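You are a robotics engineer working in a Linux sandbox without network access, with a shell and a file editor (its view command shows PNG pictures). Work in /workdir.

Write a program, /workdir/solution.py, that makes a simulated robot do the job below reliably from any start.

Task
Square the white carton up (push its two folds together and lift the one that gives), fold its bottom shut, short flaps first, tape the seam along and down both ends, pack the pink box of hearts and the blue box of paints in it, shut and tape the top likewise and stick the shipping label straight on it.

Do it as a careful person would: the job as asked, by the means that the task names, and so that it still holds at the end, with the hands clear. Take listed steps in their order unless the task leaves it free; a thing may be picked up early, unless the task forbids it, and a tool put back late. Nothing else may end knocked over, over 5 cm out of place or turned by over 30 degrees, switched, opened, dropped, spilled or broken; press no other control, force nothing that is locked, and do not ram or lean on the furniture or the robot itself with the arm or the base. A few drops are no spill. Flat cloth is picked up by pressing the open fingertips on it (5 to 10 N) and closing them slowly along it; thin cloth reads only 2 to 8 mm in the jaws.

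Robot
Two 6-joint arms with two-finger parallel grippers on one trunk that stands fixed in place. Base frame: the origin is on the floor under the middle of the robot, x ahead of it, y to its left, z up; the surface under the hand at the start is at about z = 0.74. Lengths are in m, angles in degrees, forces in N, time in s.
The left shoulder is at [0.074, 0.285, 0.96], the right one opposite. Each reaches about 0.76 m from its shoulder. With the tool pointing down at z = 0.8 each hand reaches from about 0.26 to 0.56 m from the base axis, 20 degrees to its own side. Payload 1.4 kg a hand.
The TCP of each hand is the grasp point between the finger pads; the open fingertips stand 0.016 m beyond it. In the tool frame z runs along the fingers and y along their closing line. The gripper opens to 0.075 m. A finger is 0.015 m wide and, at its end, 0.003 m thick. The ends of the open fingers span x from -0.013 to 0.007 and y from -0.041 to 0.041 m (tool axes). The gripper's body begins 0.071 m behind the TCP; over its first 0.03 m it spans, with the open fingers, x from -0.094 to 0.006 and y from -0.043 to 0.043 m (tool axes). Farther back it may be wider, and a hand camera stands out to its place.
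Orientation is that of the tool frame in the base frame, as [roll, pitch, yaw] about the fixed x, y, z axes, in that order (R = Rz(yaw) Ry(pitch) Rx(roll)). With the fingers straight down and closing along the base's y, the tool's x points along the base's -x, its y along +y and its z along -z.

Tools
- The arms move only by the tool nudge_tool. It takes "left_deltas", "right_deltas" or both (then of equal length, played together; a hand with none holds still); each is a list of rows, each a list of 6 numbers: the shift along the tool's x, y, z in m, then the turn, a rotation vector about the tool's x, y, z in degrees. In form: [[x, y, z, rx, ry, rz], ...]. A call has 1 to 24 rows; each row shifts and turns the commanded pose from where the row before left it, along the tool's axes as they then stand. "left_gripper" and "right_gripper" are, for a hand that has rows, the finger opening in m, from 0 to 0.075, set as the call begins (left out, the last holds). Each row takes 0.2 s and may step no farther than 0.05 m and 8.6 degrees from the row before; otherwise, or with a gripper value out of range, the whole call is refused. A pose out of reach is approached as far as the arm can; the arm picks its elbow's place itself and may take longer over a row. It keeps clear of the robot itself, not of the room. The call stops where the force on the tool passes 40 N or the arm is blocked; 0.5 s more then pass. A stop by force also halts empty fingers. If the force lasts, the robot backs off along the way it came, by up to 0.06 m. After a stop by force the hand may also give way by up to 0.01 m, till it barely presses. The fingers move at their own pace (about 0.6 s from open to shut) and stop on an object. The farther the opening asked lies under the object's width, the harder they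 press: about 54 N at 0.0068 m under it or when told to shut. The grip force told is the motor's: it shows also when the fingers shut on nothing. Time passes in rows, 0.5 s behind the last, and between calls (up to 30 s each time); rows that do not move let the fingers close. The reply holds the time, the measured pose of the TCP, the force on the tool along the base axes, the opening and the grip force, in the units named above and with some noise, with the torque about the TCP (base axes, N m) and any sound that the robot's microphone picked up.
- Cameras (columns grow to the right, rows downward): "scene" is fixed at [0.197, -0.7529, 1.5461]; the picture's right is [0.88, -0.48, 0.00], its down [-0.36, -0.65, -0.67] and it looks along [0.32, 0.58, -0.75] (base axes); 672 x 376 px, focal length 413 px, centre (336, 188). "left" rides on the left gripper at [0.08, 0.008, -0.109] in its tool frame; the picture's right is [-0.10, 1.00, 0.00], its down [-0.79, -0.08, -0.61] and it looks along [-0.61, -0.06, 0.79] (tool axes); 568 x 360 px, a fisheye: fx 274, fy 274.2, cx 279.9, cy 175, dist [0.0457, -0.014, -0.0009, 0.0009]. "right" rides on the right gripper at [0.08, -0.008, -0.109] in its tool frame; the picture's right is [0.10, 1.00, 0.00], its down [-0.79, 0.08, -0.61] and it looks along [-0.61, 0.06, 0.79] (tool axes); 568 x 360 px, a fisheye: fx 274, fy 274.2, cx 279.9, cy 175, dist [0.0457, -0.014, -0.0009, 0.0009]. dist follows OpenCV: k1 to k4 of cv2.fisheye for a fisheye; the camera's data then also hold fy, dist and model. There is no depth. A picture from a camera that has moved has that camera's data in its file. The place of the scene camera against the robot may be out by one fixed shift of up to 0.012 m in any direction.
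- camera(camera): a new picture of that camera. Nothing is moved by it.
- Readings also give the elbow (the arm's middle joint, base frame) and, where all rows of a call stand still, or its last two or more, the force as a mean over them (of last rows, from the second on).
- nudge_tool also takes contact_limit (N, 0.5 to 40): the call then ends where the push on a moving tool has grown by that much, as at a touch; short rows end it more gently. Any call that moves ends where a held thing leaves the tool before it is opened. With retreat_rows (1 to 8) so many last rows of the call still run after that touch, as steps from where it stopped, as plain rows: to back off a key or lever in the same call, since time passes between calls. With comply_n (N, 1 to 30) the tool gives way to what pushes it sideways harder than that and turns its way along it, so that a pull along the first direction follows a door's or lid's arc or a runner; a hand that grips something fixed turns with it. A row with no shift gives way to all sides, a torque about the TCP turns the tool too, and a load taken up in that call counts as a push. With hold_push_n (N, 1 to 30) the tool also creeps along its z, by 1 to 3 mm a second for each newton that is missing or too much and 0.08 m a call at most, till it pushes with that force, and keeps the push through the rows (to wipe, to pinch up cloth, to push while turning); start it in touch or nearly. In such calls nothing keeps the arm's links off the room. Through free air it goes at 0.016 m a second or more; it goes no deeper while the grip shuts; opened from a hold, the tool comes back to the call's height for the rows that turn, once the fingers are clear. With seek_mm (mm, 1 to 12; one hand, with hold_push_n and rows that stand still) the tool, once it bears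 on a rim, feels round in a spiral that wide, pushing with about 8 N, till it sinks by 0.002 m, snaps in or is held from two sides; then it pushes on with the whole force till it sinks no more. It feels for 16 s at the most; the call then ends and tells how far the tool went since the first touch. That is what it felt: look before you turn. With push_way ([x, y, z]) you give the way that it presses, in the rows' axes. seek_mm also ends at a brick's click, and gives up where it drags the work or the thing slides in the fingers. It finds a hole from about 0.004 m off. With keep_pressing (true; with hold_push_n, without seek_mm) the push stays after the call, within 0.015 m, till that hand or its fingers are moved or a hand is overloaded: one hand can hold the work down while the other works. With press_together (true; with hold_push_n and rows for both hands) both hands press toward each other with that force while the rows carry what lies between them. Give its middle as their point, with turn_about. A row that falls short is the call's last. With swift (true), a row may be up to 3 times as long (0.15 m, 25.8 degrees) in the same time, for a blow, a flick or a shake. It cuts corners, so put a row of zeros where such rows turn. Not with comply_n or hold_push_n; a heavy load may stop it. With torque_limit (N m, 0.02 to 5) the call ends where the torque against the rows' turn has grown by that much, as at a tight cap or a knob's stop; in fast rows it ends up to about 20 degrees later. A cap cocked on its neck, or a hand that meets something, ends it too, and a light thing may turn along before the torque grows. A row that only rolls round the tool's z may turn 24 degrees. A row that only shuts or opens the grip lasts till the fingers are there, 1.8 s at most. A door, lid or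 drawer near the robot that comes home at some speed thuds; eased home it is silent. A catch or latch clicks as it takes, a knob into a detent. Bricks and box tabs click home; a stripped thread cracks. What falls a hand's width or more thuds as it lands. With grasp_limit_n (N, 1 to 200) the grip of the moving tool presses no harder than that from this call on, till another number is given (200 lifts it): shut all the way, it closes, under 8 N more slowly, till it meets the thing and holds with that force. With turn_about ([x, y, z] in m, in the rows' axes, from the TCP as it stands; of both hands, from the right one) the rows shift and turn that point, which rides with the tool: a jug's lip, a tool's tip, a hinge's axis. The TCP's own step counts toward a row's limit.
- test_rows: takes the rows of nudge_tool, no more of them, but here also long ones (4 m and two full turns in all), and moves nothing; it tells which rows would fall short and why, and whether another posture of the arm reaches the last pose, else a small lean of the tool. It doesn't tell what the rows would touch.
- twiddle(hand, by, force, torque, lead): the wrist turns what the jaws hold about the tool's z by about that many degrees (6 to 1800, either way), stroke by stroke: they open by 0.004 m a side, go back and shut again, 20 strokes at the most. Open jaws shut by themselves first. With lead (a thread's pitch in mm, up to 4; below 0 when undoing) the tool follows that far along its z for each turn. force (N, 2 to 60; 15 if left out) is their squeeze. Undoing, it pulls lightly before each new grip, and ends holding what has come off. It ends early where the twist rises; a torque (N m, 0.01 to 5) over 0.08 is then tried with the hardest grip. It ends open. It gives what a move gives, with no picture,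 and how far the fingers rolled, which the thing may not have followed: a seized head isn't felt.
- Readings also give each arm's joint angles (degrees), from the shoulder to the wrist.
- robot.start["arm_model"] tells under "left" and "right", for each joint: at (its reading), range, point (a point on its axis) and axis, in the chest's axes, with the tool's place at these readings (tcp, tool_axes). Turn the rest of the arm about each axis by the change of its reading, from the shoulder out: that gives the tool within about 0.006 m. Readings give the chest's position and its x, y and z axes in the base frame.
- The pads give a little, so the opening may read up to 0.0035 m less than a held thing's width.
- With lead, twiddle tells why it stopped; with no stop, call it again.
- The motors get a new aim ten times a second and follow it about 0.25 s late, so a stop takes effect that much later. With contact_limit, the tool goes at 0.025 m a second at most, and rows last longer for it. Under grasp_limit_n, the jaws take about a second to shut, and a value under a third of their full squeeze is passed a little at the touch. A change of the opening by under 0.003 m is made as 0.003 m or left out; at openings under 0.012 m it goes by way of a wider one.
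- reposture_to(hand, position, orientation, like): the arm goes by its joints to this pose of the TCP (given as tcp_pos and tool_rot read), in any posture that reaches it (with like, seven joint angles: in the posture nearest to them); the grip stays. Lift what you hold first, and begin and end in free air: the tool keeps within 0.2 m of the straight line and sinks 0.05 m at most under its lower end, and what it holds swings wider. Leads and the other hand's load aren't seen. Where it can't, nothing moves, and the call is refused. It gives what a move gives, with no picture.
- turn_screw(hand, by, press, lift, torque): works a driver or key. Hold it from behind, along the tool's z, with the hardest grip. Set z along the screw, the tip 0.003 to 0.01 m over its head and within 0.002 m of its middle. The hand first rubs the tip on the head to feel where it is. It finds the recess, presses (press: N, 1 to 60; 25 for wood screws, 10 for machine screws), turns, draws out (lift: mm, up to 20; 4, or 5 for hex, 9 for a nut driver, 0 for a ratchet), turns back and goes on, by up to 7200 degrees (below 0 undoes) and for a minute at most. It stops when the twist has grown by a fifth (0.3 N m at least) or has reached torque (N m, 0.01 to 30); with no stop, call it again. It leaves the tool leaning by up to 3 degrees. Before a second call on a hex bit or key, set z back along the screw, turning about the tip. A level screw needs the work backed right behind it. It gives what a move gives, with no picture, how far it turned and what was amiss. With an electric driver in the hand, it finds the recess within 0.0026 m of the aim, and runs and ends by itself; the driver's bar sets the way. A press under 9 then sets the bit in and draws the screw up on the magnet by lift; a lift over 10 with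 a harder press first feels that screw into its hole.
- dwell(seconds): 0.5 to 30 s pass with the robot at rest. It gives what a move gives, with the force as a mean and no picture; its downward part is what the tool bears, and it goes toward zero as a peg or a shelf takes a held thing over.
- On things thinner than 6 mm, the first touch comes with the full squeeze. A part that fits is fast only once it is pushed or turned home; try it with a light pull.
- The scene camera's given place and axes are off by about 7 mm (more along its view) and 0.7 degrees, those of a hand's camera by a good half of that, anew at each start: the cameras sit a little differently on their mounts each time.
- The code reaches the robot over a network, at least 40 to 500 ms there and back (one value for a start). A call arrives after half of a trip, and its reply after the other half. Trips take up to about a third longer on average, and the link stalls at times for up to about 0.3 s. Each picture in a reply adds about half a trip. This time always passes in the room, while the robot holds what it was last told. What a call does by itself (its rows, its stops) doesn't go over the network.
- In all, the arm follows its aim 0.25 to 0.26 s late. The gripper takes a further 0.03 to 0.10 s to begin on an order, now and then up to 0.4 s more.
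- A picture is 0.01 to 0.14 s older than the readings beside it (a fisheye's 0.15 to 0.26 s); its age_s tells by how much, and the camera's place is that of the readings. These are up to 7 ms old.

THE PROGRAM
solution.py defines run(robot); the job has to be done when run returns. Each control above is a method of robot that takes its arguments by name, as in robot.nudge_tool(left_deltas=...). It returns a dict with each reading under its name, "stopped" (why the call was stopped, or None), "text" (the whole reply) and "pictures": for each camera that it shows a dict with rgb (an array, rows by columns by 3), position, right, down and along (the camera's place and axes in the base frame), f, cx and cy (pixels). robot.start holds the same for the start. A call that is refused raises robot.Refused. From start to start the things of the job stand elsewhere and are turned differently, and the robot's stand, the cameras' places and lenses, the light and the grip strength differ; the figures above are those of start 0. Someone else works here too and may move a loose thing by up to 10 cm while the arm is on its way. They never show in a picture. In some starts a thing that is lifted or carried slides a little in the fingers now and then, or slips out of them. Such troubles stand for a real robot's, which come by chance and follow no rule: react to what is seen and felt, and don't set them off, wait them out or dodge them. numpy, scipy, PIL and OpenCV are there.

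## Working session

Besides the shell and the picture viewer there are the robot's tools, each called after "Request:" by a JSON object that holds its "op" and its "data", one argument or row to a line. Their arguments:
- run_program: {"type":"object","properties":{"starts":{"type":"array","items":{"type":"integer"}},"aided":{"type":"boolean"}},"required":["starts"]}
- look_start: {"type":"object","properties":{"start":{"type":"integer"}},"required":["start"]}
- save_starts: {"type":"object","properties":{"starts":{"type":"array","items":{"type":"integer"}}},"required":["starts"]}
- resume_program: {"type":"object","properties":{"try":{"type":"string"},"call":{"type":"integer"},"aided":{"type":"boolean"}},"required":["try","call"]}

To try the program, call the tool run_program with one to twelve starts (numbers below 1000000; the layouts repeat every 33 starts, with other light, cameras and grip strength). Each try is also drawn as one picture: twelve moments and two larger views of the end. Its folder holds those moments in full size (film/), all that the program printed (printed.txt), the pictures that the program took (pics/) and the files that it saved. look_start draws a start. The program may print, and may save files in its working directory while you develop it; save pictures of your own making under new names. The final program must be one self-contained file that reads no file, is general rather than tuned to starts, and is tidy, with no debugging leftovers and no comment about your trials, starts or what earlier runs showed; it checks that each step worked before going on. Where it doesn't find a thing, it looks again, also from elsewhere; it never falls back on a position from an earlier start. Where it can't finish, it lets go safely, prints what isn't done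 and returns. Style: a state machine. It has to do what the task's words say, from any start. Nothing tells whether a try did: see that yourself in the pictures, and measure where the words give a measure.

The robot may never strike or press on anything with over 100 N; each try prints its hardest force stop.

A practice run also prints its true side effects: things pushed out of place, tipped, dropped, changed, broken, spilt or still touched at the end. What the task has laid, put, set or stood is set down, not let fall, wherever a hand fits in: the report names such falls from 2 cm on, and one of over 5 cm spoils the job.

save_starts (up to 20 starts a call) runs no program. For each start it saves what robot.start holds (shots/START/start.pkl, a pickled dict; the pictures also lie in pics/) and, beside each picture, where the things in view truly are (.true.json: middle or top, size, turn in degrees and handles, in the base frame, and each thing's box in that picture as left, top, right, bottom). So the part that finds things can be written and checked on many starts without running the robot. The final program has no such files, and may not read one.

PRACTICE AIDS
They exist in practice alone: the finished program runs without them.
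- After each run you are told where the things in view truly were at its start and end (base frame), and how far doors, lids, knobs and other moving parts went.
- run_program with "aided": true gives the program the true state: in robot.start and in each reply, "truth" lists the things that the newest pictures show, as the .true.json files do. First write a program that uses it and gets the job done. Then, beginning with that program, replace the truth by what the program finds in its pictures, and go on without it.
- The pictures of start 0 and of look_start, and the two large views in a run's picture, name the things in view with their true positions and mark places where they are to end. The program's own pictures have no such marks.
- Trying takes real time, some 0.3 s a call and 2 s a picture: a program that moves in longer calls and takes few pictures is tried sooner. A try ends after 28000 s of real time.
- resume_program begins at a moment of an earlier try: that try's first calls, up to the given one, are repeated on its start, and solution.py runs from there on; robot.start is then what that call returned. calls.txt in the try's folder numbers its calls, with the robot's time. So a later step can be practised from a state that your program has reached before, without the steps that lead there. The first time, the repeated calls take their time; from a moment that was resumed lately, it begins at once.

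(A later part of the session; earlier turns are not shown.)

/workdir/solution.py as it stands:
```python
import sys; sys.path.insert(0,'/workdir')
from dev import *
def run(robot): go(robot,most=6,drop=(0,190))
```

```bash
cd /workdir && cat src/g_scene.py && cat src/e_things.py
```

```text
# ---------------------------------------------------------------- what is where

# Poses (x, y, z, bearing, tilt, roll) of the left and right hand from which the table is first looked over.
SURVEY = [((0.36, 0.23, 0.90, -80, 5, -90), (0.31, -0.19, 0.90, -60, 30, -65)),
          ((0.44, -0.05, 0.95, -5, 35, 45), (0.36, -0.46, 0.90, -35, 10, -45)),
          ((0.42, 0.24, 0.91, 35, 40, 90), (0.45, -0.10, 1.00, 70, 35, 35)),
          ((0.50, 0.25, 0.98, -20, 20, 40), (0.47, -0.43, 0.93, 35, 30, 100)),
          ((0.34, 0.37, 0.88, -55, 5, -65), (0.48, -0.20, 0.94, -10, 15, 45)),
          ((0.49, 0.19, 0.94, -50, 40, -60), (0.47, -0.44, 0.94, -65, 30, 25)),
          ((0.28, 0.11, 0.92, -60, 30, -70), (0.48, -0.16, 0.90, 20, 35, 95)),
          ((0.44, 0.20, 0.99, 35, 30, -30), (0.45, -0.51, 0.92, -60, 20, 20)),
          ((0.47, 0.23, 0.91, 35, 5, -35), (0.44, -0.59, 0.95, -30, 25, 55))]


def pose_aim(pose):
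    return Aim(vec(*pose[:3]), tool(*pose[3:]))


def rest(name):
    """Where a hand waits, out of the way of the other."""
    return pose_aim((0.36, 0.34 * SIDES[name], 0.95, 0, 15, 0))


def aside(name):
    """Where a hand waits while the other reaches over to its side."""
    return pose_aim((0.34, 0.45 * SIDES[name], 0.98, 25 * SIDES[name], 40, 0))


class Scene:
    """Where the things were last seen, and the ways to look for them."""

    def __init__(self, rig):
        self.rig = rig
        self.places = {}
        self.carton = self.carton_to_be = self.fallen_gun = None
        self.packed = []
        self.front = self.left_end = None
        self.surveyed = False

    def note(self, name, place):
        self.places[name] = place
        self.rig.obstacles[name] = block_at(place, *ROOM[name])

    def note_carton(self, carton):
        self.carton = carton
        self.rig.obstacles['carton'] = bounding(carton.shape(carton.state), carton.state[2])

    def flatten(self):
        """Takes the carton for a flat sheet again."""
        self.carton = None
        self.forget('carton')
        self.find('sheet', self.rig.arms.values())

    def forget(self, name):
        self.rig.obstacles.pop(name, None)

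    def take_stock(self):
        """Looks for what a setback may have left elsewhere: the carton, and things that have left a hand unseen."""
        arms, gun_lost = list(self.rig.arms.values()), 'gun' not in self.rig.obstacles or self.fallen_gun is not None
        if gun_lost:
            self.rig.obstacles['unknown'] = Block(vec(0.6, 0, TABLE), vec(0.9, 2, 0.32))
        if self.carton is None:
            self.find('sheet', arms)
        else:
            views, middle = [self.rig.look('scene')], self.carton.rim - 0.04 * Z
            for arm in arms:
                views = self.look_again(arm, middle, views)
            cartons = [each for carton in (self.carton, self.carton_to_be) if carton for each in carton.variants()]
            self.measure(cartons, (0.02, 0.02, 8, 10, *[0.1 if self.carton.stance == 'lying' else 10] * 4), arms, views)
        if gun_lost:
            self.find_fallen_gun()
        for name in set(BOXES) - set(self.rig.obstacles) - set(self.packed):
            if not self.in_carton(name, self.rig.left):
                self.find(name, [self.rig.left])

    def find_fallen_gun(self):
        """Looks down on the table round the gun's last place, then at the gun from several sides."""
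        rig, views = self.rig, [self.rig.look('scene')]
        last = vec(0.5, np.clip(self.places['gun'][1], -0.4, 0.1), TABLE)
        for arm in rig.arms.values():
            views = self.look_again(arm, last + 0.12 * arm.side * Y, [], -Z) + views
        for attempt in range(6):
            guess = self.guess_fallen_gun(views)
            if attempt and self.note_fallen_gun(views, guess):
                return self.forget('unknown')
            middle = fallen_gun_shape(guess).mean((0, 1))
            views = self.look_again(rig.left if middle[1] > (-0.3 if attempt % 2 else 0) else rig.right, middle, views)
        raise Setback('the gun was not found')

    def guess_fallen_gun(self, views):
        """Roughly how the gun lies, on the table or on the carton."""
        for name in set(BOXES) & set(self.rig.obstacles):
            views = [view.behind(box_shape(BOXES[name][0] + 0.012)(self.places[name])) for view in views]
        beside = [view.behind(self.carton.shape(self.carton.state)) for view in views]
        return max(search_fallen_gun(beside, [(0.46, -0.42, 0), (0.46, 0.14, 0)], 0.3, GUN_RESTS),
                   search_fallen_gun(views, [self.carton.rim - TABLE * Z], 0.14, GUN_RESTS[:2]), key=lambda each: each[0])[1]

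    def note_fallen_gun(self, views, guess):
        """Whether the gun's outline fits near a guess. Unless it lies flat on the table, its state is kept."""
        faces = self.carton.shape(self.carton.state)
        found = refit_fallen_gun([view.behind(faces, gun_pose(guess)[0]) for view in views], guess)
        if found.support < WELL_SEEN or found.doubt[:2].max() > 0.003:
            return False
        p, R = gun_pose(found.state)
        self.note('gun', found.state[[0, 1, 3]])
        self.fallen_gun = None if R[2, 2] > cos(12) and found.state[2] < 0.012 else found.state
        if self.fallen_gun is not None:
            self.rig.obstacles['gun'] = bounding(p + GUN_HULL @ R.T, found.state[3])
        return True

    def room(self, points, ignore=()):
        """How far points are from the robot's body and from the things on the table."""
        blocks = [block for name, block in self.rig.obstacles.items() if name not in ('table', *ignore)]
        return np.min([block.distance(points) for block in blocks + ROBOT_BODY], 0)

    def depth_of_work(self, size, y, best):
        """How far ahead a footprint lies clear of the feeder, as near to the best depth as may be."""
        def cost(x):
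            room = self.room(posed(outline(size), vec(x, y, -90)), ('sheet', 'carton', 'gun', *BOXES)).min()
            return abs(x - best) + 5 * max(0.012 - room, 0)

        return min(np.arange(0.34, 0.48, 0.005), key=cost)

    def sheet_goal(self):
        return vec(self.depth_of_work(vec(0.46, SHEET[1]), -0.02, max(0.43, self.front + 0.11)), -0.075, -90)

    def aim_cost(self, arm, aims, gap, ignore):
        """How badly aims suit an arm, by its joints' range and by the things that it comes near."""
        margin = arm.margin(*aims, aims[0].by(0.06 * Z))
        if margin < 3:
            return np.inf
        room = self.rig.room(arm.spheres(np.array([arm.angles(aim) for aim in aims]), gap), ignore).min()
        return max(12 - margin, 0) / 10 + 200 * max(0.008 - room, 0)

    def survey(self):
        rig, views = self.rig, []
        rig.obstacles['unknown'] = Block(vec(0.6, 0, TABLE), vec(0.9, 2, 0.18))
        for k, poses in enumerate(SURVEY):
            rig.travel(*map(pose_aim, poses))
            views += [rig.look(camera) for camera in [*SIDES] + ['scene'] * (k % 4 == 0)]
        rig.balance(views)
        marks = calibrate(rig, views)
        self.front, self.left_end = find_table(views)
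        for name in FINDERS:
            self.find(name, rig.arms.values(), views=views)
        self.forget('unknown')
        rig.obstacles['leaflet'] = find_leaflet(marks, [rig.obstacles[name] for name in FINDERS])
        self.surveyed = True

    def pictures(self, point):
        return [self.rig.look(camera) for camera in ['scene'] + [name for name, arm in self.rig.arms.items()
                                                                 if arm.faces(point)]]

    def look_again(self, arm, point, views, way=None):
        self.rig.travel(**{arm.name: self.rig.vantage(arm, point, views, way)}, jaws={arm.name: OPEN})
        return views + [self.rig.look(arm.name)]

    def past_carton(self, views, place):
        """The views without what the carton hides of the table round a place."""
        if self.carton is None or place is None:
            return views
        return [view.behind(self.carton.shape(self.carton.state), at_height(place, TABLE)) for view in views]

    def find(self, name, free=(), views=None, doubt=0.0015):
        """Finds a loose thing, first near where it was. Free hands go to look from elsewhere if need be."""
        last, free = self.places.get(name), list(free)
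        views = views or self.pictures(at_height(last, TABLE))

        def allowed(points, reach):
            inside = anywhere(points) if last is None else near(last, reach)(points)
            return inside & ~near(self.places['gun'], 0.14)(points) if name in BOXES else inside

        for attempt in range(5):
            found = FINDERS[name](self.past_carton(views, last), partial(allowed, reach=0.13 + 0.1 * attempt), last)
            if found.support > WELL_SEEN and found.doubt[:2].max() < doubt:
                self.note(name, found.state)
                return found.state
            if not free:
                break
            centre = found.state if last is None or attempt % 2 else last
            views = self.look_again(free[attempt % len(free)], at_height(centre, TABLE), views)
        if name in GRIPS:
            self.forget(name)
        raise Setback(f'the {name} was not found')

    def approach(self, name, hover, tolerance, free):
        """Brings the hands near a thing by a function that plans for its noted place, till it is seen to lie there.

        Gives the plan, and the place that it was made for.
        """
        confirmed = False
        for _ in range(4):
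            plan, place = hover(), self.places[name]
            if confirmed:
                return plan, place
            aims = [arm.aim for arm in free]
            shift = self.find(name, free, doubt=max(0.4 * tolerance, 0.0015)) - place
            confirmed = norm(shift[:2]) < tolerance and abs(wrap(shift[2], 180)) < 500 * tolerance
            if confirmed and all(arm.aim is aim for arm, aim in zip(free, aims)):
                return plan, place
        raise Setback(f'the {name} does not keep still')

    def measure(self, cartons, spread, free, views=None):
        """Fits the carton to new pictures, starting from the ways it may be, then from guesses round those."""
        middle, spread = cartons[0].rim - 0.04 * Z, vec(*spread)
        views, guesses = views or self.pictures(middle), cartons

        def fitted(carton, shift=0.0):
            found = fit(carton.shape, carton.state + shift, spread, views, 'card')
            return found.support, found.doubt[:2].max(), replace(carton, state=found.state)

        for attempt in range(4):
            fits = sorted(map(fitted, guesses), key=lambda each: -each[0])
            for k, noise in enumerate(self.rig.random.normal(size=(6 + 8 * attempt, len(spread)))):
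                if max(each[0] for each in fits) < PLAINLY_SEEN:
                    fits.append(fitted(fits[k % min(3, len(guesses))][2] if len(cartons) > 1 else cartons[0],
                                       (1.5 + attempt) * noise * spread))
            support, doubt, carton = max(fits, key=lambda each: each[0])
            if support > WELL_SEEN and doubt < 0.0012:
                self.note_carton(carton)
                self.carton_to_be = None
                return carton
            views, guesses = self.look_again(free[attempt % len(free)], middle, views), [carton] + cartons
        raise Setback('the carton is not as expected')

    def in_carton(self, name, arm):
        """Whether a box's colour shows inside the open carton; it is then noted as packed."""
        carton, views = self.carton, []
        if carton is None or carton.stance != 'upright':
            return False
        points = np.array([carton.at(along, across, -0.05) for along in np.arange(-0.095, 0.1, 0.003)
                           for across in np.arange(-0.066, 0.07, 0.003)])
        for attempt in range(3):
            view = self.look_again(arm, carton.rim, views, -Z)[-1] if attempt or not arm.faces(carton.rim) \
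                else self.rig.look(arm.name)
            rays = points - view.position
            seen = view.shows(points) & (meets(carton.shape(carton.state), view.position, unit(rays)) > norm(rays))
            coloured = view.sample(likeness(view, BOXES[name][1]), view.project(points[seen])) > 0.5
            if coloured.sum() > 40:
                self.packed.append(name)
                return True
            views.append(view)
        return False

    def views_of_ends(self, views):
        """More pictures that show the carton's top and both its end walls."""
        views = views + [self.rig.look('scene')]
        for arm in self.rig.arms.values():
            outward = -arm.side * self.carton.u
            points = self.carton.strip(HALF_LENGTH * outward, HALF_LENGTH * outward - 0.07 * Z)
            for _ in range(3):
                views = self.look_again(arm, points.mean((0, 1)), views, unit(-outward - 0.7 * Z))
                if views[-1].shows(points).mean() > 0.97:
                    break
        return views


# ---------------------------------------------------------------- the things

LENGTH, WIDTH, HEIGHT, CARD = 0.2, 0.14, 0.1, 0.0035
LONG_FLAP, SHORT_FLAP = 0.07, 0.066
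SHEET = vec(LENGTH + WIDTH + CARD, HEIGHT + 2 * LONG_FLAP, 0.011)
BOXES = {'pink box': (vec(0.115, 0.055, 0.04), 'red'), 'blue box': (vec(0.12, 0.048, 0.035), 'blue')}
PACKING_ORDER = list(BOXES)
LABEL = vec(0.1, 0.06, 0)
FEEDER = vec(0.12, 0.118, 0.075)
FEEDER_BEHIND_LABEL, LABEL_HEIGHT = 0.033, TABLE + FEEDER[2]

# The gun's frame has its origin where the handle is gripped, x toward the roller and z up as it lies.
GUN_HEIGHT = TABLE + 0.029
GUN_ROLLER, GUN_ROLL = vec(0.192, -0.029, 0), vec(0.088, 0.0275, 0)
GUN_FACES = np.vstack([box_faces((-0.1, -0.0105, -0.015), (0.027, 0.0105, 0.015)),
                       disc_faces(GUN_ROLL + 0.025 * Z, 0.037)])
GUN_HULL = np.vstack([*GUN_FACES[:2], *(disc_faces(middle + z * Z, radius)[:, 1] for z in (-0.029, 0.027)
                                        for middle, radius in ((GUN_ROLL, 0.051), (GUN_ROLLER, 0.014)))])
GUN_RESTS = vec((0, 0), (0, 180), (-21, -90), (47, -90), (-6, 90))  # pitch and roll: on either side, or on an edge


def block_at(place, size, shift=ZERO):
    """The block of a thing that stands on the table, reaching down into it."""
    return Block(at_height(place, TABLE + size[2] - 0.2) + turn(Z, place[2]) @ shift, at_height(size, 0.4), place[2])


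def outline(size):
    """Points round a footprint."""
    faces = box_faces((*-size[:2] / 2, 0), (*size[:2] / 2, TABLE - 0.1))[-1:]
    return np.vstack([faces[0], edge_points(faces, np.full(4, 7))[0]])


def anywhere(points):
    return (np.abs(points[..., 1] + 0.1) < 0.65) & (points[..., 0] < 0.78)


def near(place, distance):
    return lambda points: norm(points[..., :2] - place[:2]) < distance


def sheet_shape(place):
    """The two upper panels of the flat carton."""
    left, crease, right = vec(-SHEET[0] / 2, 0, 0.006), vec(WIDTH - SHEET[0] / 2, 0, 0.011), vec(SHEET[0] / 2, 0, 0.011)
    half = SHEET[1] / 2 * Y
    return posed(np.array([quad(left, half, crease - left), quad(crease, half, right - crease)]) + TABLE * Z, place)


def find_sheet(views, allowed, last):
    """The flat carton's middle, and the bearing from its short upper panel to its long one."""
    slit = np.array([(u, w * side, TABLE + 0.01) for u in np.linspace(-0.036, -0.024, 9)
                     for w in np.linspace(0.06, 0.11, 10) for side in (1, -1)])

    def slit_darkness(found):
        points = posed(slit, found.state)
        shades = [view.sample(view.rgb, view.project(points))[view.shows(points), 1] for view in views]
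        return np.mean([1 - np.percentile(s, 15) / np.percentile(s, 85) for s in shades if len(s) > 40] or 0)

    guess = search(views, [('white', TABLE + 0.01, rectangle(*SHEET[:2], 0.03))], 0.25, allowed)
    fits = [best_fit(sheet_shape, [guess, last], (0.01, 0.01, 4), views, 'white')]
    fits.append(fit(sheet_shape, fits[0].state - np.sign(fits[0].state[2] + 90) * 180 * Z, (0.01, 0.01, 4), views, 'white'))
    return max(fits, key=slit_darkness)


def box_shape(size):
    return lambda place: posed(box_faces((*-size[:2] / 2, TABLE), (*size[:2] / 2, TABLE + size[2])), place)


def find_box(name, views, allowed, last):
    """A box with its white label up; one that has fallen may show a plain face instead."""
    size, colour = BOXES[name]

    def border(along, across):
        return rectangle(*size[:2] + 0.004, 0.03)(along, across) - 2 * within(along, across, *size[:2] - 0.012)

    def found(size, layers):
        return best_fit(box_shape(size), [search(views, layers, 0.1, allowed), last], (0.008, 0.008, 8), views, colour)

    fits = [found(size, [(colour, TABLE + size[2] - 0.002, border),
                         ('white', TABLE + size[2], rectangle(*size[:2] - 0.014, 0.008))])]
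    if fits[0].support < WELL_SEEN:
        fits += [found(each, [(colour, TABLE + each[2], rectangle(*each[:2], 0.03))]) for each in (size, size[[0, 2, 1]])]
    return max(fits, key=lambda each: each.support)


def gun_shape(place):
    return posed(GUN_FACES + GUN_HEIGHT * Z, place)


def find_gun(views, allowed, last):
    def core(along, across):
        radius = np.hypot(along - GUN_ROLL[0], across - GUN_ROLL[1])
        return 2.0 * (radius < 0.036) - (radius < 0.054)

    layers = [('red', GUN_HEIGHT + 0.026, core),
              ('red', GUN_HEIGHT + 0.012, lambda along, across: rectangle(0.12, 0.026)(along + 0.038, across))]
    guess = search(views, layers, 0.15, allowed, range(0, 360, 5))
    return best_fit(gun_shape, [guess, last], (0.008, 0.008, 5), views, 'red')


def gun_pose(state):
    """The gun's origin and axes for (x, y, the gap under it, bearing, pitch, roll); the state may be a stack."""
    R = Rotation.from_euler('ZYX', state[..., 3:], degrees=True).as_matrix()
    return state[..., :3] + (TABLE - (R[..., 2, :] @ GUN_HULL.T).min(-1))[..., None] * Z, R


def gun_colours(states, views, images):
    """For handle, hub and roll at these states: how much of their colour shows in images of red and of tape,
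    and how much of them is in view."""
    ring = np.array([heading(angle) for angle in range(0, 360, 60)])
    points = np.vstack([np.linspace(-0.088 * X, 0.015 * X, 6), GUN_ROLL + 0.026 * Z + 0.022 * ring,
                        GUN_ROLL + 0.046 * ring, GUN_ROLLER])
    p, R = gun_pose(states)
    points, total, weight = points @ np.swapaxes(R, 1, 2) + p[:, None], 0, 1.0
    for view, image in zip(views, images):
        red, tape, free = np.moveaxis(view.sample(image, view.project(points)), -1, 0)
        facing = np.clip(3 * (unit(view.position - p) * R[:, :, 2]).sum(1), 0, 1)[:, None]
        shown = free * np.c_[np.full((len(p), 6), 1.5), np.repeat(facing, 6, 1), np.full((len(p), 7), 0.7)]
        total += (shown * np.c_[red[:, :12], np.maximum(tape, facing * red)[:, 12:]]).sum(1)
        weight += shown.sum(1)
    return total, weight


def search_fallen_gun(views, bases, reach, rests):
    """The gun's likeliest state round some base points (x, y, height over the table), after its score."""
    random = np.random.default_rng(0)
    sharp = [np.dstack([likeness(view, 'red'), likeness(view, 'tape'), np.float32(view.free)]) for view in views]
    kinds = vec(*((*base, bearing, *rest) for base, bearing, rest in product(bases, range(0, 360, 45), rests)))[:, None]
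    states = kinds + random.uniform(-1, 1, (len(kinds), 1200, 6)) * vec(reach, reach, 0, 23, 0, 0)
    for scale in 0.8 ** np.arange(12):
        images = [cv2.GaussianBlur(image, (0, 0), 2 + 9 * scale ** 2) for image in sharp]
        states[..., 2] = np.abs(states[..., 2])
        shown, in_view = np.moveaxis([gun_colours(each, views, images) for each in states], 1, 0)
        unsteady = np.tanh(norm((states - kinds) / vec(np.inf, np.inf, 0.03, np.inf, 30, 30)))
        scores = (shown - 0.4 * (1 - scale) * in_view) / len(views) - 0.8 * unsteady
        best = np.take_along_axis(states, np.argsort(-scores)[:, :6, None], 1)
        jitter = scale * random.normal(size=(len(kinds), 150, 6)) * vec(0.02, 0.02, 0.003, 14, 6, 8)
        states = np.hstack([best, np.repeat(best, 25, 1) + jitter])
    return scores.max(), best[scores.max(1).argmax(), 0]


def fallen_gun_shape(state):
    p, R = gun_pose(state)
    return p + GUN_FACES @ R.T


def refit_fallen_gun(views, state):
    """Fits the gun's outline from a rough state, or, unless that fits plainly better, from the nearest way to rest."""
    resting = np.r_[state[:2], state[2] * (state[2] > 0.06), state[3], GUN_RESTS[norm(wrap(GUN_RESTS - state[4:])).argmin()]]
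    fits = [fit(fallen_gun_shape, guess, (0.012, 0.012, loose / 1000, 8, loose, loose), views, 'red')
            for guess, loose in ((resting, 1), (state, 8))]
    return fits[int(fits[1].support > fits[0].support + 0.08)]


def label_shape(place):
    return posed(box_faces((*-LABEL[:2] / 2, LABEL_HEIGHT), (*LABEL[:2] / 2, LABEL_HEIGHT))[-1:], place)


def find_label(views, allowed, last):
    """The label on its feeder: its middle, and the bearing from its free end into the feeder."""
    def surround(along, across):
        return within(along - FEEDER_BEHIND_LABEL, across, *FEEDER[1::-1]) - 2.0 * within(along, across, *LABEL[:2])

    layers = [('white', LABEL_HEIGHT, rectangle(*LABEL[:2])), ('dark', LABEL_HEIGHT, surround)]
    guess = search(views, layers, 0.12, allowed, range(-75, 76, 5))
    return best_fit(label_shape, [guess, last], (0.008, 0.008, 6), views, 'white')


def find_table(views):
    """Where the wooden table begins ahead of the robot, and where it ends on the left."""
    grid = table_grid(TABLE, 0.004)
    warmth, weight = fused(views, lambda view: view.rgb @ np.float32([1, 0, -0.6]), grid)
    xs, ys = grid[0, :, 0], grid[:, 0, 1]
    ahead = np.median(warmth[np.abs(ys + 0.1) < 0.45], 0)
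    front = xs[2 + np.argmax((ahead[4:] - ahead[:-4]) * (xs[2:-2] < 0.42) * (xs[2:-2] > 0.14))]
    redness = fused(views, lambda view: view.rgb @ np.float32([1, -1, 0]), grid)[0]
    across = np.median(redness[:, np.abs(xs - front - 0.17) < 0.15], 1)
    return front, ys[3 + np.argmax((across[:-6] - across[6:]) * (ys[3:-3] > 0.25))]


def find_leaflet(marks, things):
    """A block round the marks that stand above the table and belong to none of the things."""
    above = (marks[:, 2] > TABLE + 0.02) & (marks[:, 2] < TABLE + 0.2) & (np.abs(marks[:, 0] - 0.72) < 0.2)
    marks = marks[above & (np.abs(marks[:, 1] + 0.2) < 0.45) & np.all([b.distance(marks) > 0.03 for b in things], 0)]
    for reach in (0.3, 0.28):
        marks = marks[norm((marks - np.median(marks, 0)) * vec(2.5, 1, 0)) < reach]
    bearing = -np.degrees(np.linalg.lstsq(np.c_[marks[:, 1:], np.ones(len(marks))], marks[:, 0], rcond=None)[0][0])
    low, high = np.percentile(marks @ turn(Z, bearing), [2, 98], axis=0) + np.outer([-1, 1], vec(0.025, 0.05, 0))
    return Block(at_height(turn(Z, bearing) @ (low + high) / 2, TABLE), at_height(high - low, 0.54), bearing)


FINDERS = {'sheet': find_sheet, 'gun': find_gun, 'label': find_label, **{name: partial(find_box, name) for name in BOXES}}

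# The size of the block that each thing fills, and the shift of its middle from the thing's place.
ROOM = {'sheet': (SHEET, ZERO), 'gun': (vec(0.31, 0.125, 0.058), vec(0.055, 0.016, 0)),
        'label': (FEEDER + 0.02 * X, (FEEDER_BEHIND_LABEL - 0.01) * X), **{name: (BOXES[name][0], ZERO) for name in BOXES}}
```

```bash
cd /workdir && cat dev.py && ./sm 103 | cut -c1-900
```

```text
"dev harness: logs, pickles the job at each state, resumes"
import prog,pickle,sys,os,traceback
from prog import *
np.set_printoptions(precision=3,suppress=True,linewidth=200)
S=dict(n=0,truth={},job=None,fresh={},t=0)
def log(*a):
    with open('log.txt','a') as f: print(*a,file=f)
def brief(T):
    o=[]
    for n,t in T.items():
        if 'now' in t and n.startswith('white'):
            w=n.split()
            if len(w)>4 and abs(t['now'])<1.5: continue
            if len(w)==4 and w[2]!='back': continue
            o.append(w[2][0].upper()+(w[3][0] if len(w)>4 else 'W')+'=%.0f'%t['now'])
    s=' '.join(sorted(o,key=lambda a:(a[1],a[0])))
    if 'white carton' in T: t=T['white carton'];s+=" |%d %d %d"%tuple(round(x*1e3) for x in t['centre'])+f" y{t['yaw']:.0f} t{t['tilt']}"
    if 'label' in S.get('state','') and 'shipping label' in T: t=T['shipping label'];s=s[s.find('|'):]+" L%d %d %d"%tuple(round(x*1e3) for x in t['centre'])+f" y{t['yaw']:.0f} t{t['tilt']} z{t['foot_top_z']}"
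    return s
def push(a):
    "force at the aim point, from the joints' deflection"
    rd=inverse(a.side,*a.reading)[0];tau=STIFFNESS*(inverse(a.side,*a.command)[0]-rd-a.friction*a.sense)-a.work_torque(a.q,None)
    Jp=jacobian(a.side,a.q,a.point(a.aim.at))[:3];w=1/np.array([0.4,1.0,1.2,0.15,0.1,0.1])
    return np.linalg.lstsq(Jp.T*w[:,None],tau*w,rcond=None)[0]
def where():
    fr=[f for f in traceback.extract_stack() if f.filename.endswith(('prog.py','solution.py')) and f.name not in('call','send','move','travel','grip','look','work','enter','run','after_stop','<lambda>','<listcomp>')]
    return '/'.join(f.name for f in fr[-2:])+':%d'%fr[-1].lineno if fr else ''
class Robot:
    def __init__(s,r): s.r=r;s.start=r.start;s.Refused=r.Refused;s.see(r.start)
    def see(s,reply):
        if 'truth' in reply:
            S['fresh']={t['name']:t for t in reply['truth']};S['truth'].update(S['fresh'])
    def __getattr__(s,name):
        def f(**k):
            try: reply=getattr(s.r,name)(**k)
            except s.r.Refused as e: log('REFUSED',e);raise
            S['n']+=1;s.see(reply);S['t']=reply.get('time_s',S['t']);S['hands']=[h for h in SIDES if h+'_deltas' in k]
            if name=='camera': log(f"#{S['n']} pic {k['camera']} {where()}")
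            return reply
        return f
_call=Rig.call;_send=Rig.send
def call(rig,control,**k):
    reply=_call(rig,control,**k);S['reply']=reply
    S.setdefault('odd',[]).extend(l[:150] for l in reply['text'].split('\n') if not l.startswith(('left_','right_','time_s','chest','left joints','right joints','stops so')))
    return reply
def dropping(rig,poses,jaws,**k):
    "practice: lets the gun go in the n-th free carrying move"
    a=rig.right
    if S.get('drop') is not None and 'right' in poses and a.load and a.load.name=='gun' and any(f.name in('travel','cut') for f in traceback.extract_stack()) and len(poses['right'])>9:
        S['drop']-=len(poses['right'])-3
        if S['drop']<0:
            n=len(poses['right'])-3+S['drop']+1;S['drop']=None
            _send(rig,{h:w[:n] for h,w in poses.items()},jaws,**k);_send(rig,{'right':[a.command]*2},{'right':0.04});_send(rig,{'right':[a.command]*3},{'right':0});log('   DROPPED at',a.p)
            return 'stopped in row 1 (right hand): the held thing left the tool'
    return _send(rig,poses,jaws,**k)
def send(rig,poses,jaws,**k):
    r=dropping(rig,poses,jaws,**k);o=[]
    for h in poses:
        a=rig.arms[h];A=a.aim;c=poses[h][-1];d=norm(c[0]-a.reading[0])
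        lag=f" L{d*1e3:.0f}/{np.abs(inverse(a.side,*c)[0]-inverse(a.side,*a.reading)[0]).max():.0f}" if d>0.04 else ''
        o.append(f"{h[0]} e{((a.point(A.at)-A.p)*1000).round().astype(int).tolist()} {norm(turn_between(A.R,a.R)):.0f}d F{push(a).round().astype(int).tolist()} R{norm(np.array(S['reply'][h+'_contact_force'])):.0f} g{a.gap*1e3:.0f}{lag}".replace(', ',' '))
    for h in poses:
        a=rig.arms[h];k={'gun':'red tape gun','pink box':'pink box of hearts','blue box':'blue box of paints'}.get(a.load and a.load.name)
        if k in S['fresh']:
            t=S['fresh'][k];f=lambda p:((np.array(p)-a.p)@a.R*1e3).round().astype(int).tolist()
            o.append(('H%s'%f(t['centre'])+('%s'%f(t['handles'][0]) if t.get('handles') else '')).replace(', ',' '))
    odd=S.pop('odd',[])
    A=list(rig.arms.values());cm=[arm_spheres(a.side,inverse(a.side,*(poses[a.name][-1] if a.name in poses else a.command))[0],hand_spheres(a.gap)) for a in A];ms=[arm_spheres(a.side,inverse(a.side,*a.reading)[0],hand_spheres(a.gap)) for a in A]
    G=[sphere_gap(a,b)*1e3 for a,b in((ms[0],ms[1]),(ms[0],cm[1]),(cm[0],ms[1]),(cm[0],cm[1]))]
    if min(G)<35: o.append('G%.0f/%.0f/%.0f/%.0f'%tuple(G))
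    log(f"#{S['n']} {S['t']:.0f}s {where()}",' '.join(o),brief(S['fresh']),*(['>>',odd] if odd else []))
    for k,cams in S.get('snap',{}).items():
        if k in where() and 'look' not in where() and not any(f.name=='travel' for f in traceback.extract_stack()):
            for cam in cams: rig.look(cam)
    return r
Rig.call=call;Rig.send=send
_look=Rig.look
def look(rig,camera):
    v=_look(rig,camera);v.n=S['n'];v.truth=dict(S['fresh'])
    c=copy(v);c.rgb=cv2.imencode('.png',v.rgb)[1];c.free=cv2.imencode('.png',v.free)[1]
    with open('views.pkl','ab') as f: pickle.dump(c,f)
    return v
Rig.look=look
def views(run):
    out=[]
    with open(f'/workdir/runs/{run}/views.pkl','rb') as f:
        while True:
            try: v=pickle.load(f)
            except EOFError: return out
            v.rgb=cv2.imdecode(v.rgb,-1);v.free=cv2.imdecode(v.free,-1);out.append(v)
def save(job,state):
    r=job.rig.robot;job.rig.robot=None
    pickle.dump((job,state,S['truth']),open(f"job_{S['n']}.pkl",'wb'));job.rig.robot=r
def load(run,n=None):
    import glob
    if n is None: n=max(int(f.split('_')[-1][:-4]) for f in glob.glob(f'/workdir/runs/{run}/job_*.pkl'))
    return pickle.load(open(f'/workdir/runs/{run}/job_{n}.pkl','rb'))
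class Halt(BaseException): pass
def halt(): raise Halt
def go(robot,resume=None,stop=None,state=None,then=None,cls=None,most=9,snap={},drop=None):
    S['snap']=snap;S['drop']=drop and int(np.random.default_rng(int(abs(robot.start['right_tcp_pos'][1]*1e4+robot.start['left_tcp_pos'][0]*1e4))).integers(*drop))
    cls=cls or Job;r=Robot(robot)
    if resume:
        job,st,T=load(*resume);job.__class__=cls;job.rig.robot=r;S['n']=resume[1];S['truth']={**T,**S['truth']};state=state or st
    else: job=cls(r)
    pass
    S['job']=job;_enter=cls.enter
    def enter(self,st):
        S['state']=st;save(self,st);msg=f"== #{S['n']} {S['t']:.0f}s {st}";log(msg)
        if st==stop: raise Halt
        try: return _enter(self,st)
        except TROUBLES as e: log('!! SETBACK',type(e).__name__,e,[(f.name,f.lineno) for f in traceback.extract_tb(e.__traceback__)[2:]]);S['bad']=S.get('bad',0)+1;(S['bad']>most) and (save(self,None),halt());raise
    cls.enter=enter
    try: job.work(state or 'survey');save(job,None)
    except Halt: pass
    except Exception: log(traceback.format_exc());print(traceback.format_exc()[-120:]);save(job,None);return
    if then: then(job);save(job,None)
_fit=prog.fit
def fit(shape,guess,spread,views,colour,*a,**k):
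    f=_fit(shape,guess,spread,views,colour,*a,**k)
    if S['job']: log(f"   fit {colour} {''.join(v.camera[0] for v in views)[:6]} s{f.support:.2f}",(f.state*np.r_[1e3,1e3,np.ones(len(f.state)-2)]).round(0).astype(int).tolist(),'+-',(f.doubt*np.r_[1e3,1e3,np.ones(len(f.state)-2)]).round(1).tolist()[:4])
    return f
prog.fit=fit

_planned=Taping.planned.__func__
def planned(cls,scene):
    t=_planned(cls,scene);log(f"   leeway {t.leeway():.2f} slant {t.slant:.0f} pitch {t.pitch:.0f} hold",(t.hold.p-scene.carton.rim).round(3),t.hold.R[:,2].round(2));return t
Taping.planned=classmethod(planned)
def upgrade(job):
    job.rig.__dict__.setdefault('gains',{});job.visits=Counter();job.failures=Counter()
    if isinstance(job.scene.__dict__.setdefault('fallen_gun',None),tuple): job.scene.fallen_gun=None;job.scene.forget('gun')
    for a in job.rig.arms.values(): a.__dict__.setdefault('squeeze',0)
    for c in (job.boxes,job.gun): c.arm.__dict__.setdefault('way_back',getattr(c,'taken',None))
_load=load
def load(*a):
    r=_load(*a);upgrade(r[0]);return r
## runs/103_start50
0:survey 
!! SETBACK Slipped the blue box slipped out of the hand [('clear_work_place', 2700), ('shift', 1853), ('pick', 1731), ('seize', 1748), ('go', 1714), ('move', 543), ('after_stop', 562)]
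70:recover 96:place_sheet 110:place_sheet 123:place_sheet 123:open_sheet 154:square_up 172:square_up 172:stand_up 191:fold_short_flaps 213:fold_long_flaps 230:press_long_flaps 241:take_gun 262:take_gun 280:tape 
!! SETBACK Slipped the gun slipped out of the hand [('tape', 2809), ('lay', 2527), ('up_right_wall', 2474), ('travel', 680), ('move', 543), ('after_stop', 562)]
284:recover 301:fetch_gun 
!! SETBACK Setback stopped in row 6 (right hand): the arm was blocked (hand on something outside); the commanded pose is now the measured one [('fetch_gun', 2805), ('carry_out', 2016), ('rake', 2007), ('rake', 1783), ('go', 1714), ('move', 543), ('after_stop',
310:recover 320:fetch_gun 329:recover 345:fetch_gun 364:recover 372:take_gun 391:tape 444:check_tape 451:turn_over 466:turn_over 488:pack 508:pack 530:pack 534:place_carton 551:fold_short_flaps 573:fold_long_flaps 590:press_long_flaps 601:place_carton 618:take_gun 637:tape 689:check_tape 694:peel_label 713:lay_label 731:smooth_label 747:check_label 750:put_gun_back 
!! SETBACK OutOfReach the gun is out of reach [('put_gun_back', 2883), ('put_back', 1946), ('pick', 1726), ('approach', 1605), ('hover', 1722), ('plan_move', 1911), ('cheapest', 120)]
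750:recover 757:put_gun_back 
!! SETBACK OutOfReach the gun is out of reach [('put_gun_back', 2883), ('put_back', 1946), ('pick', 1726), ('approach', 1605), ('hover', 1722), ('plan_move', 1911), ('cheapest', 120)]
757:recover 765:put_gun_back 
!! SETBACK OutOfReach the gun is out of reach [('put_gun_back', 2883), ('put_back', 1946), ('pick', 1726), ('approach', 1605), ('hover', 1722), ('plan_move', 1911), ('cheapest', 120)]
765:recover 773:put_gun_back 
!! SETBACK OutOfReach the gun is out of reach [('put_gun_back', 2883), ('put_back', 1946), ('pick', 1726), ('approach', 1605), ('hover', 1722), ('plan_move', 1911), ('cheapest', 120)]

## runs/103_start52
0:survey 67:place_sheet 81:place_sheet 81:open_sheet 112:square_up 130:square_up 130:stand_up 150:place_carton 167:fold_short_flaps 189:fold_long_flaps 206:place_carton 224:press_long_flaps 236:take_gun 254:take_gun 273:tape 330:check_tape 336:turn_over 353:turn_over 375:pack 394:pack 413:pack 417:place_carton 435:fold_short_flaps 457:fold_long_flaps 474:press_long_flaps 485:place_carton 503:take_gun 522:tape 
!! SETBACK Slipped the gun slipped out of the hand [('tape', 2810), ('put_down', 1790), ('put', 1758), ('travel', 680), ('move', 543), ('after_stop', 562)]
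569:recover 586:check_tape 592:peel_label 612:lay_label 629:smooth_label 645:check_label 647:put_gun_back 665:put_gun_back 665:finish 
## runs/103_start55
0:survey 66:place_sheet 79:place_sheet 79:open_sheet 110:square_up 134:square_up 152:square_up 152:stand_up 172:place_carton 190:fold_short_flaps 212:place_carton 229:fold_long_flaps 249:press_long_flaps 
!! SETBACK Setback the carton is not as expected [('press_long_flaps', 2780), ('look_at_carton', 2728), ('measure', 1636)]
269:recover 279:place_carton 
!! SETBACK Setback the carton is out of reach [('place_carton', 2763), ('shift', 2271), ('tumble', 2229), ('suited', 2220)]
279:recover 286:place_carton 
!! SETBACK Setback the carton is out of reach [('place_carton', 2763), ('shift', 2271), ('tumble', 2229), ('suited', 2220)]
286:recover 293:place_carton 
!! SETBACK Setback the carton is out of reach [('place_carton', 2763), ('shift', 2271), ('tumble', 2229), ('suited', 2220)]
293:recover 301:place_carton 
!! SETBACK Setback the carton is out of reach [('place_carton', 2763), ('shift', 2271), ('tumble', 2229), ('suited', 2220)]
301:recover 309:place_carton 
!! SETBACK Setback the carton is out of reach [('place_carton', 2763), ('shift', 2271), ('tumble', 2229), ('suited', 2220)]
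309:recover 317:give_up 317:recover 325:put_gun_back 325:finish 
## runs/103_start56
0:survey 72:place_sheet 83:place_sheet 96:place_sheet 96:open_sheet 124:square_up 142:square_up 142:stand_up 162:fold_short_flaps 184:fold_long_flaps 202:place_carton 220:press_long_flaps 231:take_gun 251:take_gun 269:tape 
!! SETBACK Slipped the gun slipped out of the hand [('tape', 2810), ('put_down', 1790), ('put', 1758), ('travel', 680), ('move', 543), ('after_stop', 562)]
316:recover 332:check_tape 340:turn_over 358:turn_over 379:pack 398:pack 417:pack 421:place_carton 438:fold_short_flaps 460:fold_long_flaps 478:press_long_flaps 489:take_gun 508:tape 558:check_tape 569:peel_label 583:peel_label 604:lay_label 622:smooth_label 638:check_label 640:put_gun_back 
!! SETBACK OutOfReach the gun is out of reach [('put_gun_back', 2883), ('put_back', 1946), ('pick', 1726), ('approach', 1605), ('hover', 1722), ('plan_move', 1911), ('cheapest', 120)]
640:recover 648:put_gun_back 
!! SETBACK OutOfReach the gun is out of reach [('put_gun_back', 2883), ('put_back', 1946), ('pick', 1726), ('approach', 1605), ('hover', 1722), ('plan_move', 1911), ('cheapest', 120)]
648:recover 655:put_gun_back 
!! SETBACK OutOfReach the gun is out of reach [('put_gun_back', 2883), ('put_back', 1946), ('pick', 1726), ('approach', 1605), ('hover', 1722), ('plan_move', 1911), ('cheapest', 120)]
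655:recover 662:put_gun_back 
!! SETBACK OutOfReach the gun is out of reach [('put_gun_back', 2883), ('put_back', 1946), ('pick', 1726), ('approach', 1605), ('hover', 1722), ('plan_move', 1911), ('cheapest', 120)]
662:recover 670:put_gun_back 
!! SETBACK OutOfReach the gun is out of reach [('put_gun_back', 2883), ('put_back', 1946), ('pick', 1726), ('approach', 1605), ('hover', 1722), ('plan_move', 1911), ('cheapest', 120)]
670:recover 677:give_up 677:let_go 
## runs/103_start58
0:survey 69:place_sheet 83:place_sheet 83:open_sheet 113:square_up 131:square_up 131:stand_up 151:place_carton 169:fold_short_flaps 191:fold_long_flaps 208:place_carton 226:press_long_flaps 237:take_gun 256:take_gun 274:tape 
!! SETBACK Setback stopped in row 12 (right hand): the arm was blocked; the commanded pose is now the measured one [('tape', 2809), ('lay', 2527), ('up_right_wall', 2484), ('roll', 2468), ('move', 543), ('after_stop', 566), ('move', 543), ('after_stop', 569)]
287:recover 311:take_gun 330:tape 
!! SETBACK Setback stopped in row 12 (right hand): the arm was blocked; the commanded pose is now the measured one [('tape', 2809), ('lay', 2527), ('up_right_wall', 2484), ('roll', 2468), ('move', 543), ('after_stop', 566), ('move', 543), ('after_stop', 569)]
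343:recover 
!! SETBACK Slipped the gun slipped out of the hand [('recover', 2909), ('put_down', 1790), ('put', 1758), ('travel', 680), ('move', 543), ('after_stop', 562)]
354:recover 370:fetch_gun 389:recover 398:check_tape 408:take_gun 426:tape 
!! SETBACK Setback stopped in row 11 (right hand): the arm was blocked; the commanded pose is now the measured one [('tape', 2809), ('lay', 2527), ('up_right_wall', 2484), ('roll', 2468), ('move', 543), ('after_stop', 566), ('move', 543), ('after_stop', 569)]
439:recover 464:check_tape 475:take_gun 494:tape 
!! SETBACK Slipped the gun slipped out of the hand [('tape', 2810), ('put_down', 1790), ('put', 1758), ('travel', 680), ('move', 543), ('after_stop', 562)]
538:recover 
!! SETBACK Setback the gun was not found [('recover', 2913), ('take_stock', 1483), ('find_fallen_gun', 1500)]
565:recover 
!! SETBACK Setback the gun was not found [('recover', 2913), ('take_stock', 1483), ('find_fallen_gun', 1500)]

## runs/103_start59
0:survey 67:place_sheet 78:place_sheet 91:place_sheet 91:open_sheet 123:square_up 141:square_up 141:stand_up 161:fold_short_flaps 183:fold_long_flaps 200:place_carton 218:press_long_flaps 229:take_gun 247:take_gun 265:tape 316:check_tape 322:turn_over 336:turn_over 358:pack 378:pack 400:pack 404:place_carton 421:fold_short_flaps 443:fold_long_flaps 462:press_long_flaps 473:take_gun 491:tape 
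!! SETBACK Slipped the gun slipped out of the hand [('tape', 2809), ('lay', 2527), ('up_right_wall', 2474), ('travel', 680), ('move', 543), ('after_stop', 562)]
494:recover 511:fetch_gun 
!! SETBACK Setback the gun is not in the jaws [('fetch_gun', 2805), ('carry_out', 2027), ('seize', 1745)]
520:recover 538:fetch_gun 
!! SETBACK Setback the gun is not in the jaws [('fetch_gun', 2805), ('carry_out', 2027), ('seize', 1745)]
547:recover 565:fetch_gun 
!! SETBACK Setback the gun is not in the jaws [('fetch_gun', 2805), ('carry_out', 2027), ('seize', 1745)]
575:recover 590:fetch_gun 
!! SETBACK Setback the gun is not in the jaws [('fetch_gun', 2805), ('carry_out', 2027), ('seize', 1745)]
600:recover 618:fetch_gun 
!! SETBACK Setback the gun is not in the jaws [('fetch_gun', 2805), ('carry_out', 2027), ('seize', 1745)]
627:recover 645:give_up 645:recover 661:fetch_gun 
!! SETBACK Setback the gun is not in the jaws [('fetch_gun', 2805), ('carry_out', 2027), ('seize', 1745)]

## runs/103_start60
0:survey 70:place_sheet 84:place_sheet 97:place_sheet 97:open_sheet 125:square_up 143:square_up 143:stand_up 163:place_carton 181:fold_short_flaps 203:fold_long_flaps 221:press_long_flaps 233:take_gun 251:take_gun 270:tape 
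!! SETBACK Slipped the gun slipped out of the hand [('tape', 2810), ('put_down', 1790), ('put', 1758), ('travel', 680), ('move', 543), ('after_stop', 562)]
318:recover 332:fetch_gun 351:recover 360:take_gun 379:tape 435:check_tape 447:turn_over 462:turn_over 485:pack 508:pack 527:pack 531:place_carton 548:fold_short_flaps 570:fold_long_flaps 588:press_long_flaps 599:take_gun 617:tape 
!! SETBACK Slipped the gun slipped out of the hand [('tape', 2810), ('put_down', 1790), ('put', 1758), ('travel', 680), ('move', 543), ('after_stop', 562)]
662:recover 677:fetch_gun 696:recover 704:check_tape 709:peel_label 729:lay_label 746:smooth_label 762:check_label 764:put_gun_back 782:put_gun_back 782:finish 
## runs/103_start61
0:survey 74:place_sheet 88:place_sheet 88:open_sheet 119:square_up 137:square_up 137:stand_up 157:fold_short_flaps 181:fold_long_flaps 199:place_carton 219:press_long_flaps 233:take_gun 252:take_gun 270:tape 322:check_tape 327:turn_over 341:turn_over 364:pack 384:pack 403:pack 407:place_carton 425:fold_short_flaps 451:fold_long_flaps 469:press_long_flaps 483:take_gun 501:tape 
!! SETBACK Slipped the gun slipped out of the hand [('tape', 2809), ('lay', 2527), ('up_right_wall', 2474), ('travel', 680), ('move', 543), ('after_stop', 562)]
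502:recover 519:fetch_gun 537:recover 551:take_gun 570:tape 
!! SETBACK Slipped the gun slipped out of the hand [('tape', 2810), ('put_down', 1790), ('put', 1758), ('travel', 680), ('move', 543), ('after_stop', 562)]
615:recover 
!! SETBACK Setback the gun was not found [('recover', 2913), ('take_stock', 1483), ('find_fallen_gun', 1500)]
640:recover 
!! SETBACK Setback the gun was not found [('recover', 2913), ('take_stock', 1483), ('find_fallen_gun', 1500)]
666:recover 
!! SETBACK Setback the gun was not found [('recover', 2913), ('take_stock', 1483), ('find_fallen_gun', 1500)]
693:recover 
!! SETBACK Setback the gun was not found [('recover', 2913), ('take_stock', 1483), ('find_fallen_gun', 1500)]
718:recover 
!! SETBACK Setback the gun was not found [('recover', 2913), ('take_stock', 1483), ('find_fallen_gun', 1500)]

## runs/103_start62
0:survey 69:place_sheet 80:place_sheet 93:place_sheet 93:open_sheet 120:square_up 138:square_up 138:stand_up 158:fold_short_flaps 180:fold_long_flaps 197:press_long_flaps 208:take_gun 227:take_gun 246:tape 300:check_tape 306:turn_over 320:turn_over 341:pack 360:pack 381:pack 385:place_carton 402:fold_short_flaps 424:fold_long_flaps 441:press_long_flaps 452:take_gun 471:tape 
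!! SETBACK Slipped the gun slipped out of the hand [('tape', 2810), ('put_down', 1790), ('put', 1758), ('travel', 680), ('move', 543), ('after_stop', 562)]
518:recover 
!! SETBACK Setback the gun was not found [('recover', 2913), ('take_stock', 1483), ('find_fallen_gun', 1500)]
543:recover 
!! SETBACK Setback the gun was not found [('recover', 2913), ('take_stock', 1483), ('find_fallen_gun', 1500)]
569:recover 
!! SETBACK Setback the gun was not found [('recover', 2913), ('take_stock', 1483), ('find_fallen_gun', 1500)]
593:recover 
!! SETBACK Setback the gun was not found [('recover', 2913), ('take_stock', 1483), ('find_fallen_gun', 1500)]
623:recover 
!! SETBACK Setback the gun was not found [('recover', 2913), ('take_stock', 1483), ('find_fallen_gun', 1500)]
649:give_up 649:recover 
!! SETBACK Setback the gun was not found [('recover', 2913), ('take_stock', 1483), ('find_fallen_gun', 1500)]

## runs/103_start63
0:survey 67:place_sheet 81:place_sheet 81:open_sheet 112:square_up 130:square_up 130:stand_up 150:place_carton 169:fold_short_flaps 191:fold_long_flaps 209:place_carton 227:press_long_flaps 239:take_gun 257:take_gun 275:tape 
!! SETBACK Slipped the gun slipped out of the hand [('tape', 2809), ('lay', 2527), ('up_right_wall', 2474), ('travel', 680), ('move', 543), ('after_stop', 562)]
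276:recover 293:fetch_gun 312:recover 320:take_gun 339:tape 
!! SETBACK Slipped the gun slipped out of the hand [('tape', 2809), ('lay', 2527), ('up_right_wall', 2474), ('travel', 680), ('move', 543), ('after_stop', 562)]
342:recover 360:take_gun 379:tape 
!! SETBACK Slipped the gun slipped out of the hand [('tape', 2809), ('lay', 2527), ('up_right_wall', 2474), ('travel', 680), ('move', 543), ('after_stop', 562)]
381:recover 399:fetch_gun 407:recover 424:fetch_gun 432:recover 446:fetch_gun 463:recover 477:fetch_gun 496:recover 505:place_carton 523:take_gun 541:tape 595:check_tape 601:turn_over 617:turn_over 640:pack 660:pack 682:pack 686:place_carton 703:fold_short_flaps 725:fold_long_flaps 744:press_long_flaps 755:take_gun 773:tape 825:check_tape 830:peel_label 850:lay_label 868:smooth_label 884:check_label 886:put_gun_back 904:put_gun_back 904:finish 
## runs/103_start64
0:survey 66:place_sheet 81:place_sheet 81:open_sheet 107:square_up 125:square_up 125:stand_up 145:place_carton 163:fold_short_flaps 185:fold_long_flaps 202:press_long_flaps 213:take_gun 231:take_gun 250:tape 
!! SETBACK Slipped the gun slipped out of the hand [('tape', 2809), ('lay', 2527), ('up_right_wall', 2474), ('travel', 680), ('move', 543), ('after_stop', 562)]
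253:recover 272:take_gun 291:tape 342:check_tape 347:turn_over 364:turn_over 387:pack 408:pack 427:pack 431:place_carton 448:fold_short_flaps 470:fold_long_flaps 487:press_long_flaps 498:take_gun 516:tape 567:check_tape 578:take_gun 596:tape 649:check_tape 656:peel_label 676:lay_label 693:smooth_label 709:check_label 711:put_gun_back 729:put_gun_back 729:finish 
## runs/103_start65
0:survey 74:place_sheet 85:place_sheet 85:open_sheet 111:square_up 129:square_up 129:stand_up 149:fold_short_flaps 171:fold_long_flaps 188:place_carton 206:press_long_flaps 217:take_gun 236:take_gun 256:tape 
!! SETBACK Slipped the gun slipped out of the hand [('tape', 2809), ('lay', 2529), ('cut', 2519), ('move', 543), ('after_stop', 562)]
298:recover 316:fetch_gun 337:recover 353:fetch_gun 372:recover 380:check_tape 385:turn_over 400:turn_over 422:pack 442:pack 461:pack 465:place_carton 482:fold_short_flaps 504:fold_long_flaps 523:press_long_flaps 534:take_gun 554:tape 606:check_tape 612:peel_label 633:lay_label 650:smooth_label 666:check_label 668:put_gun_back 686:put_gun_back 686:finish 
```

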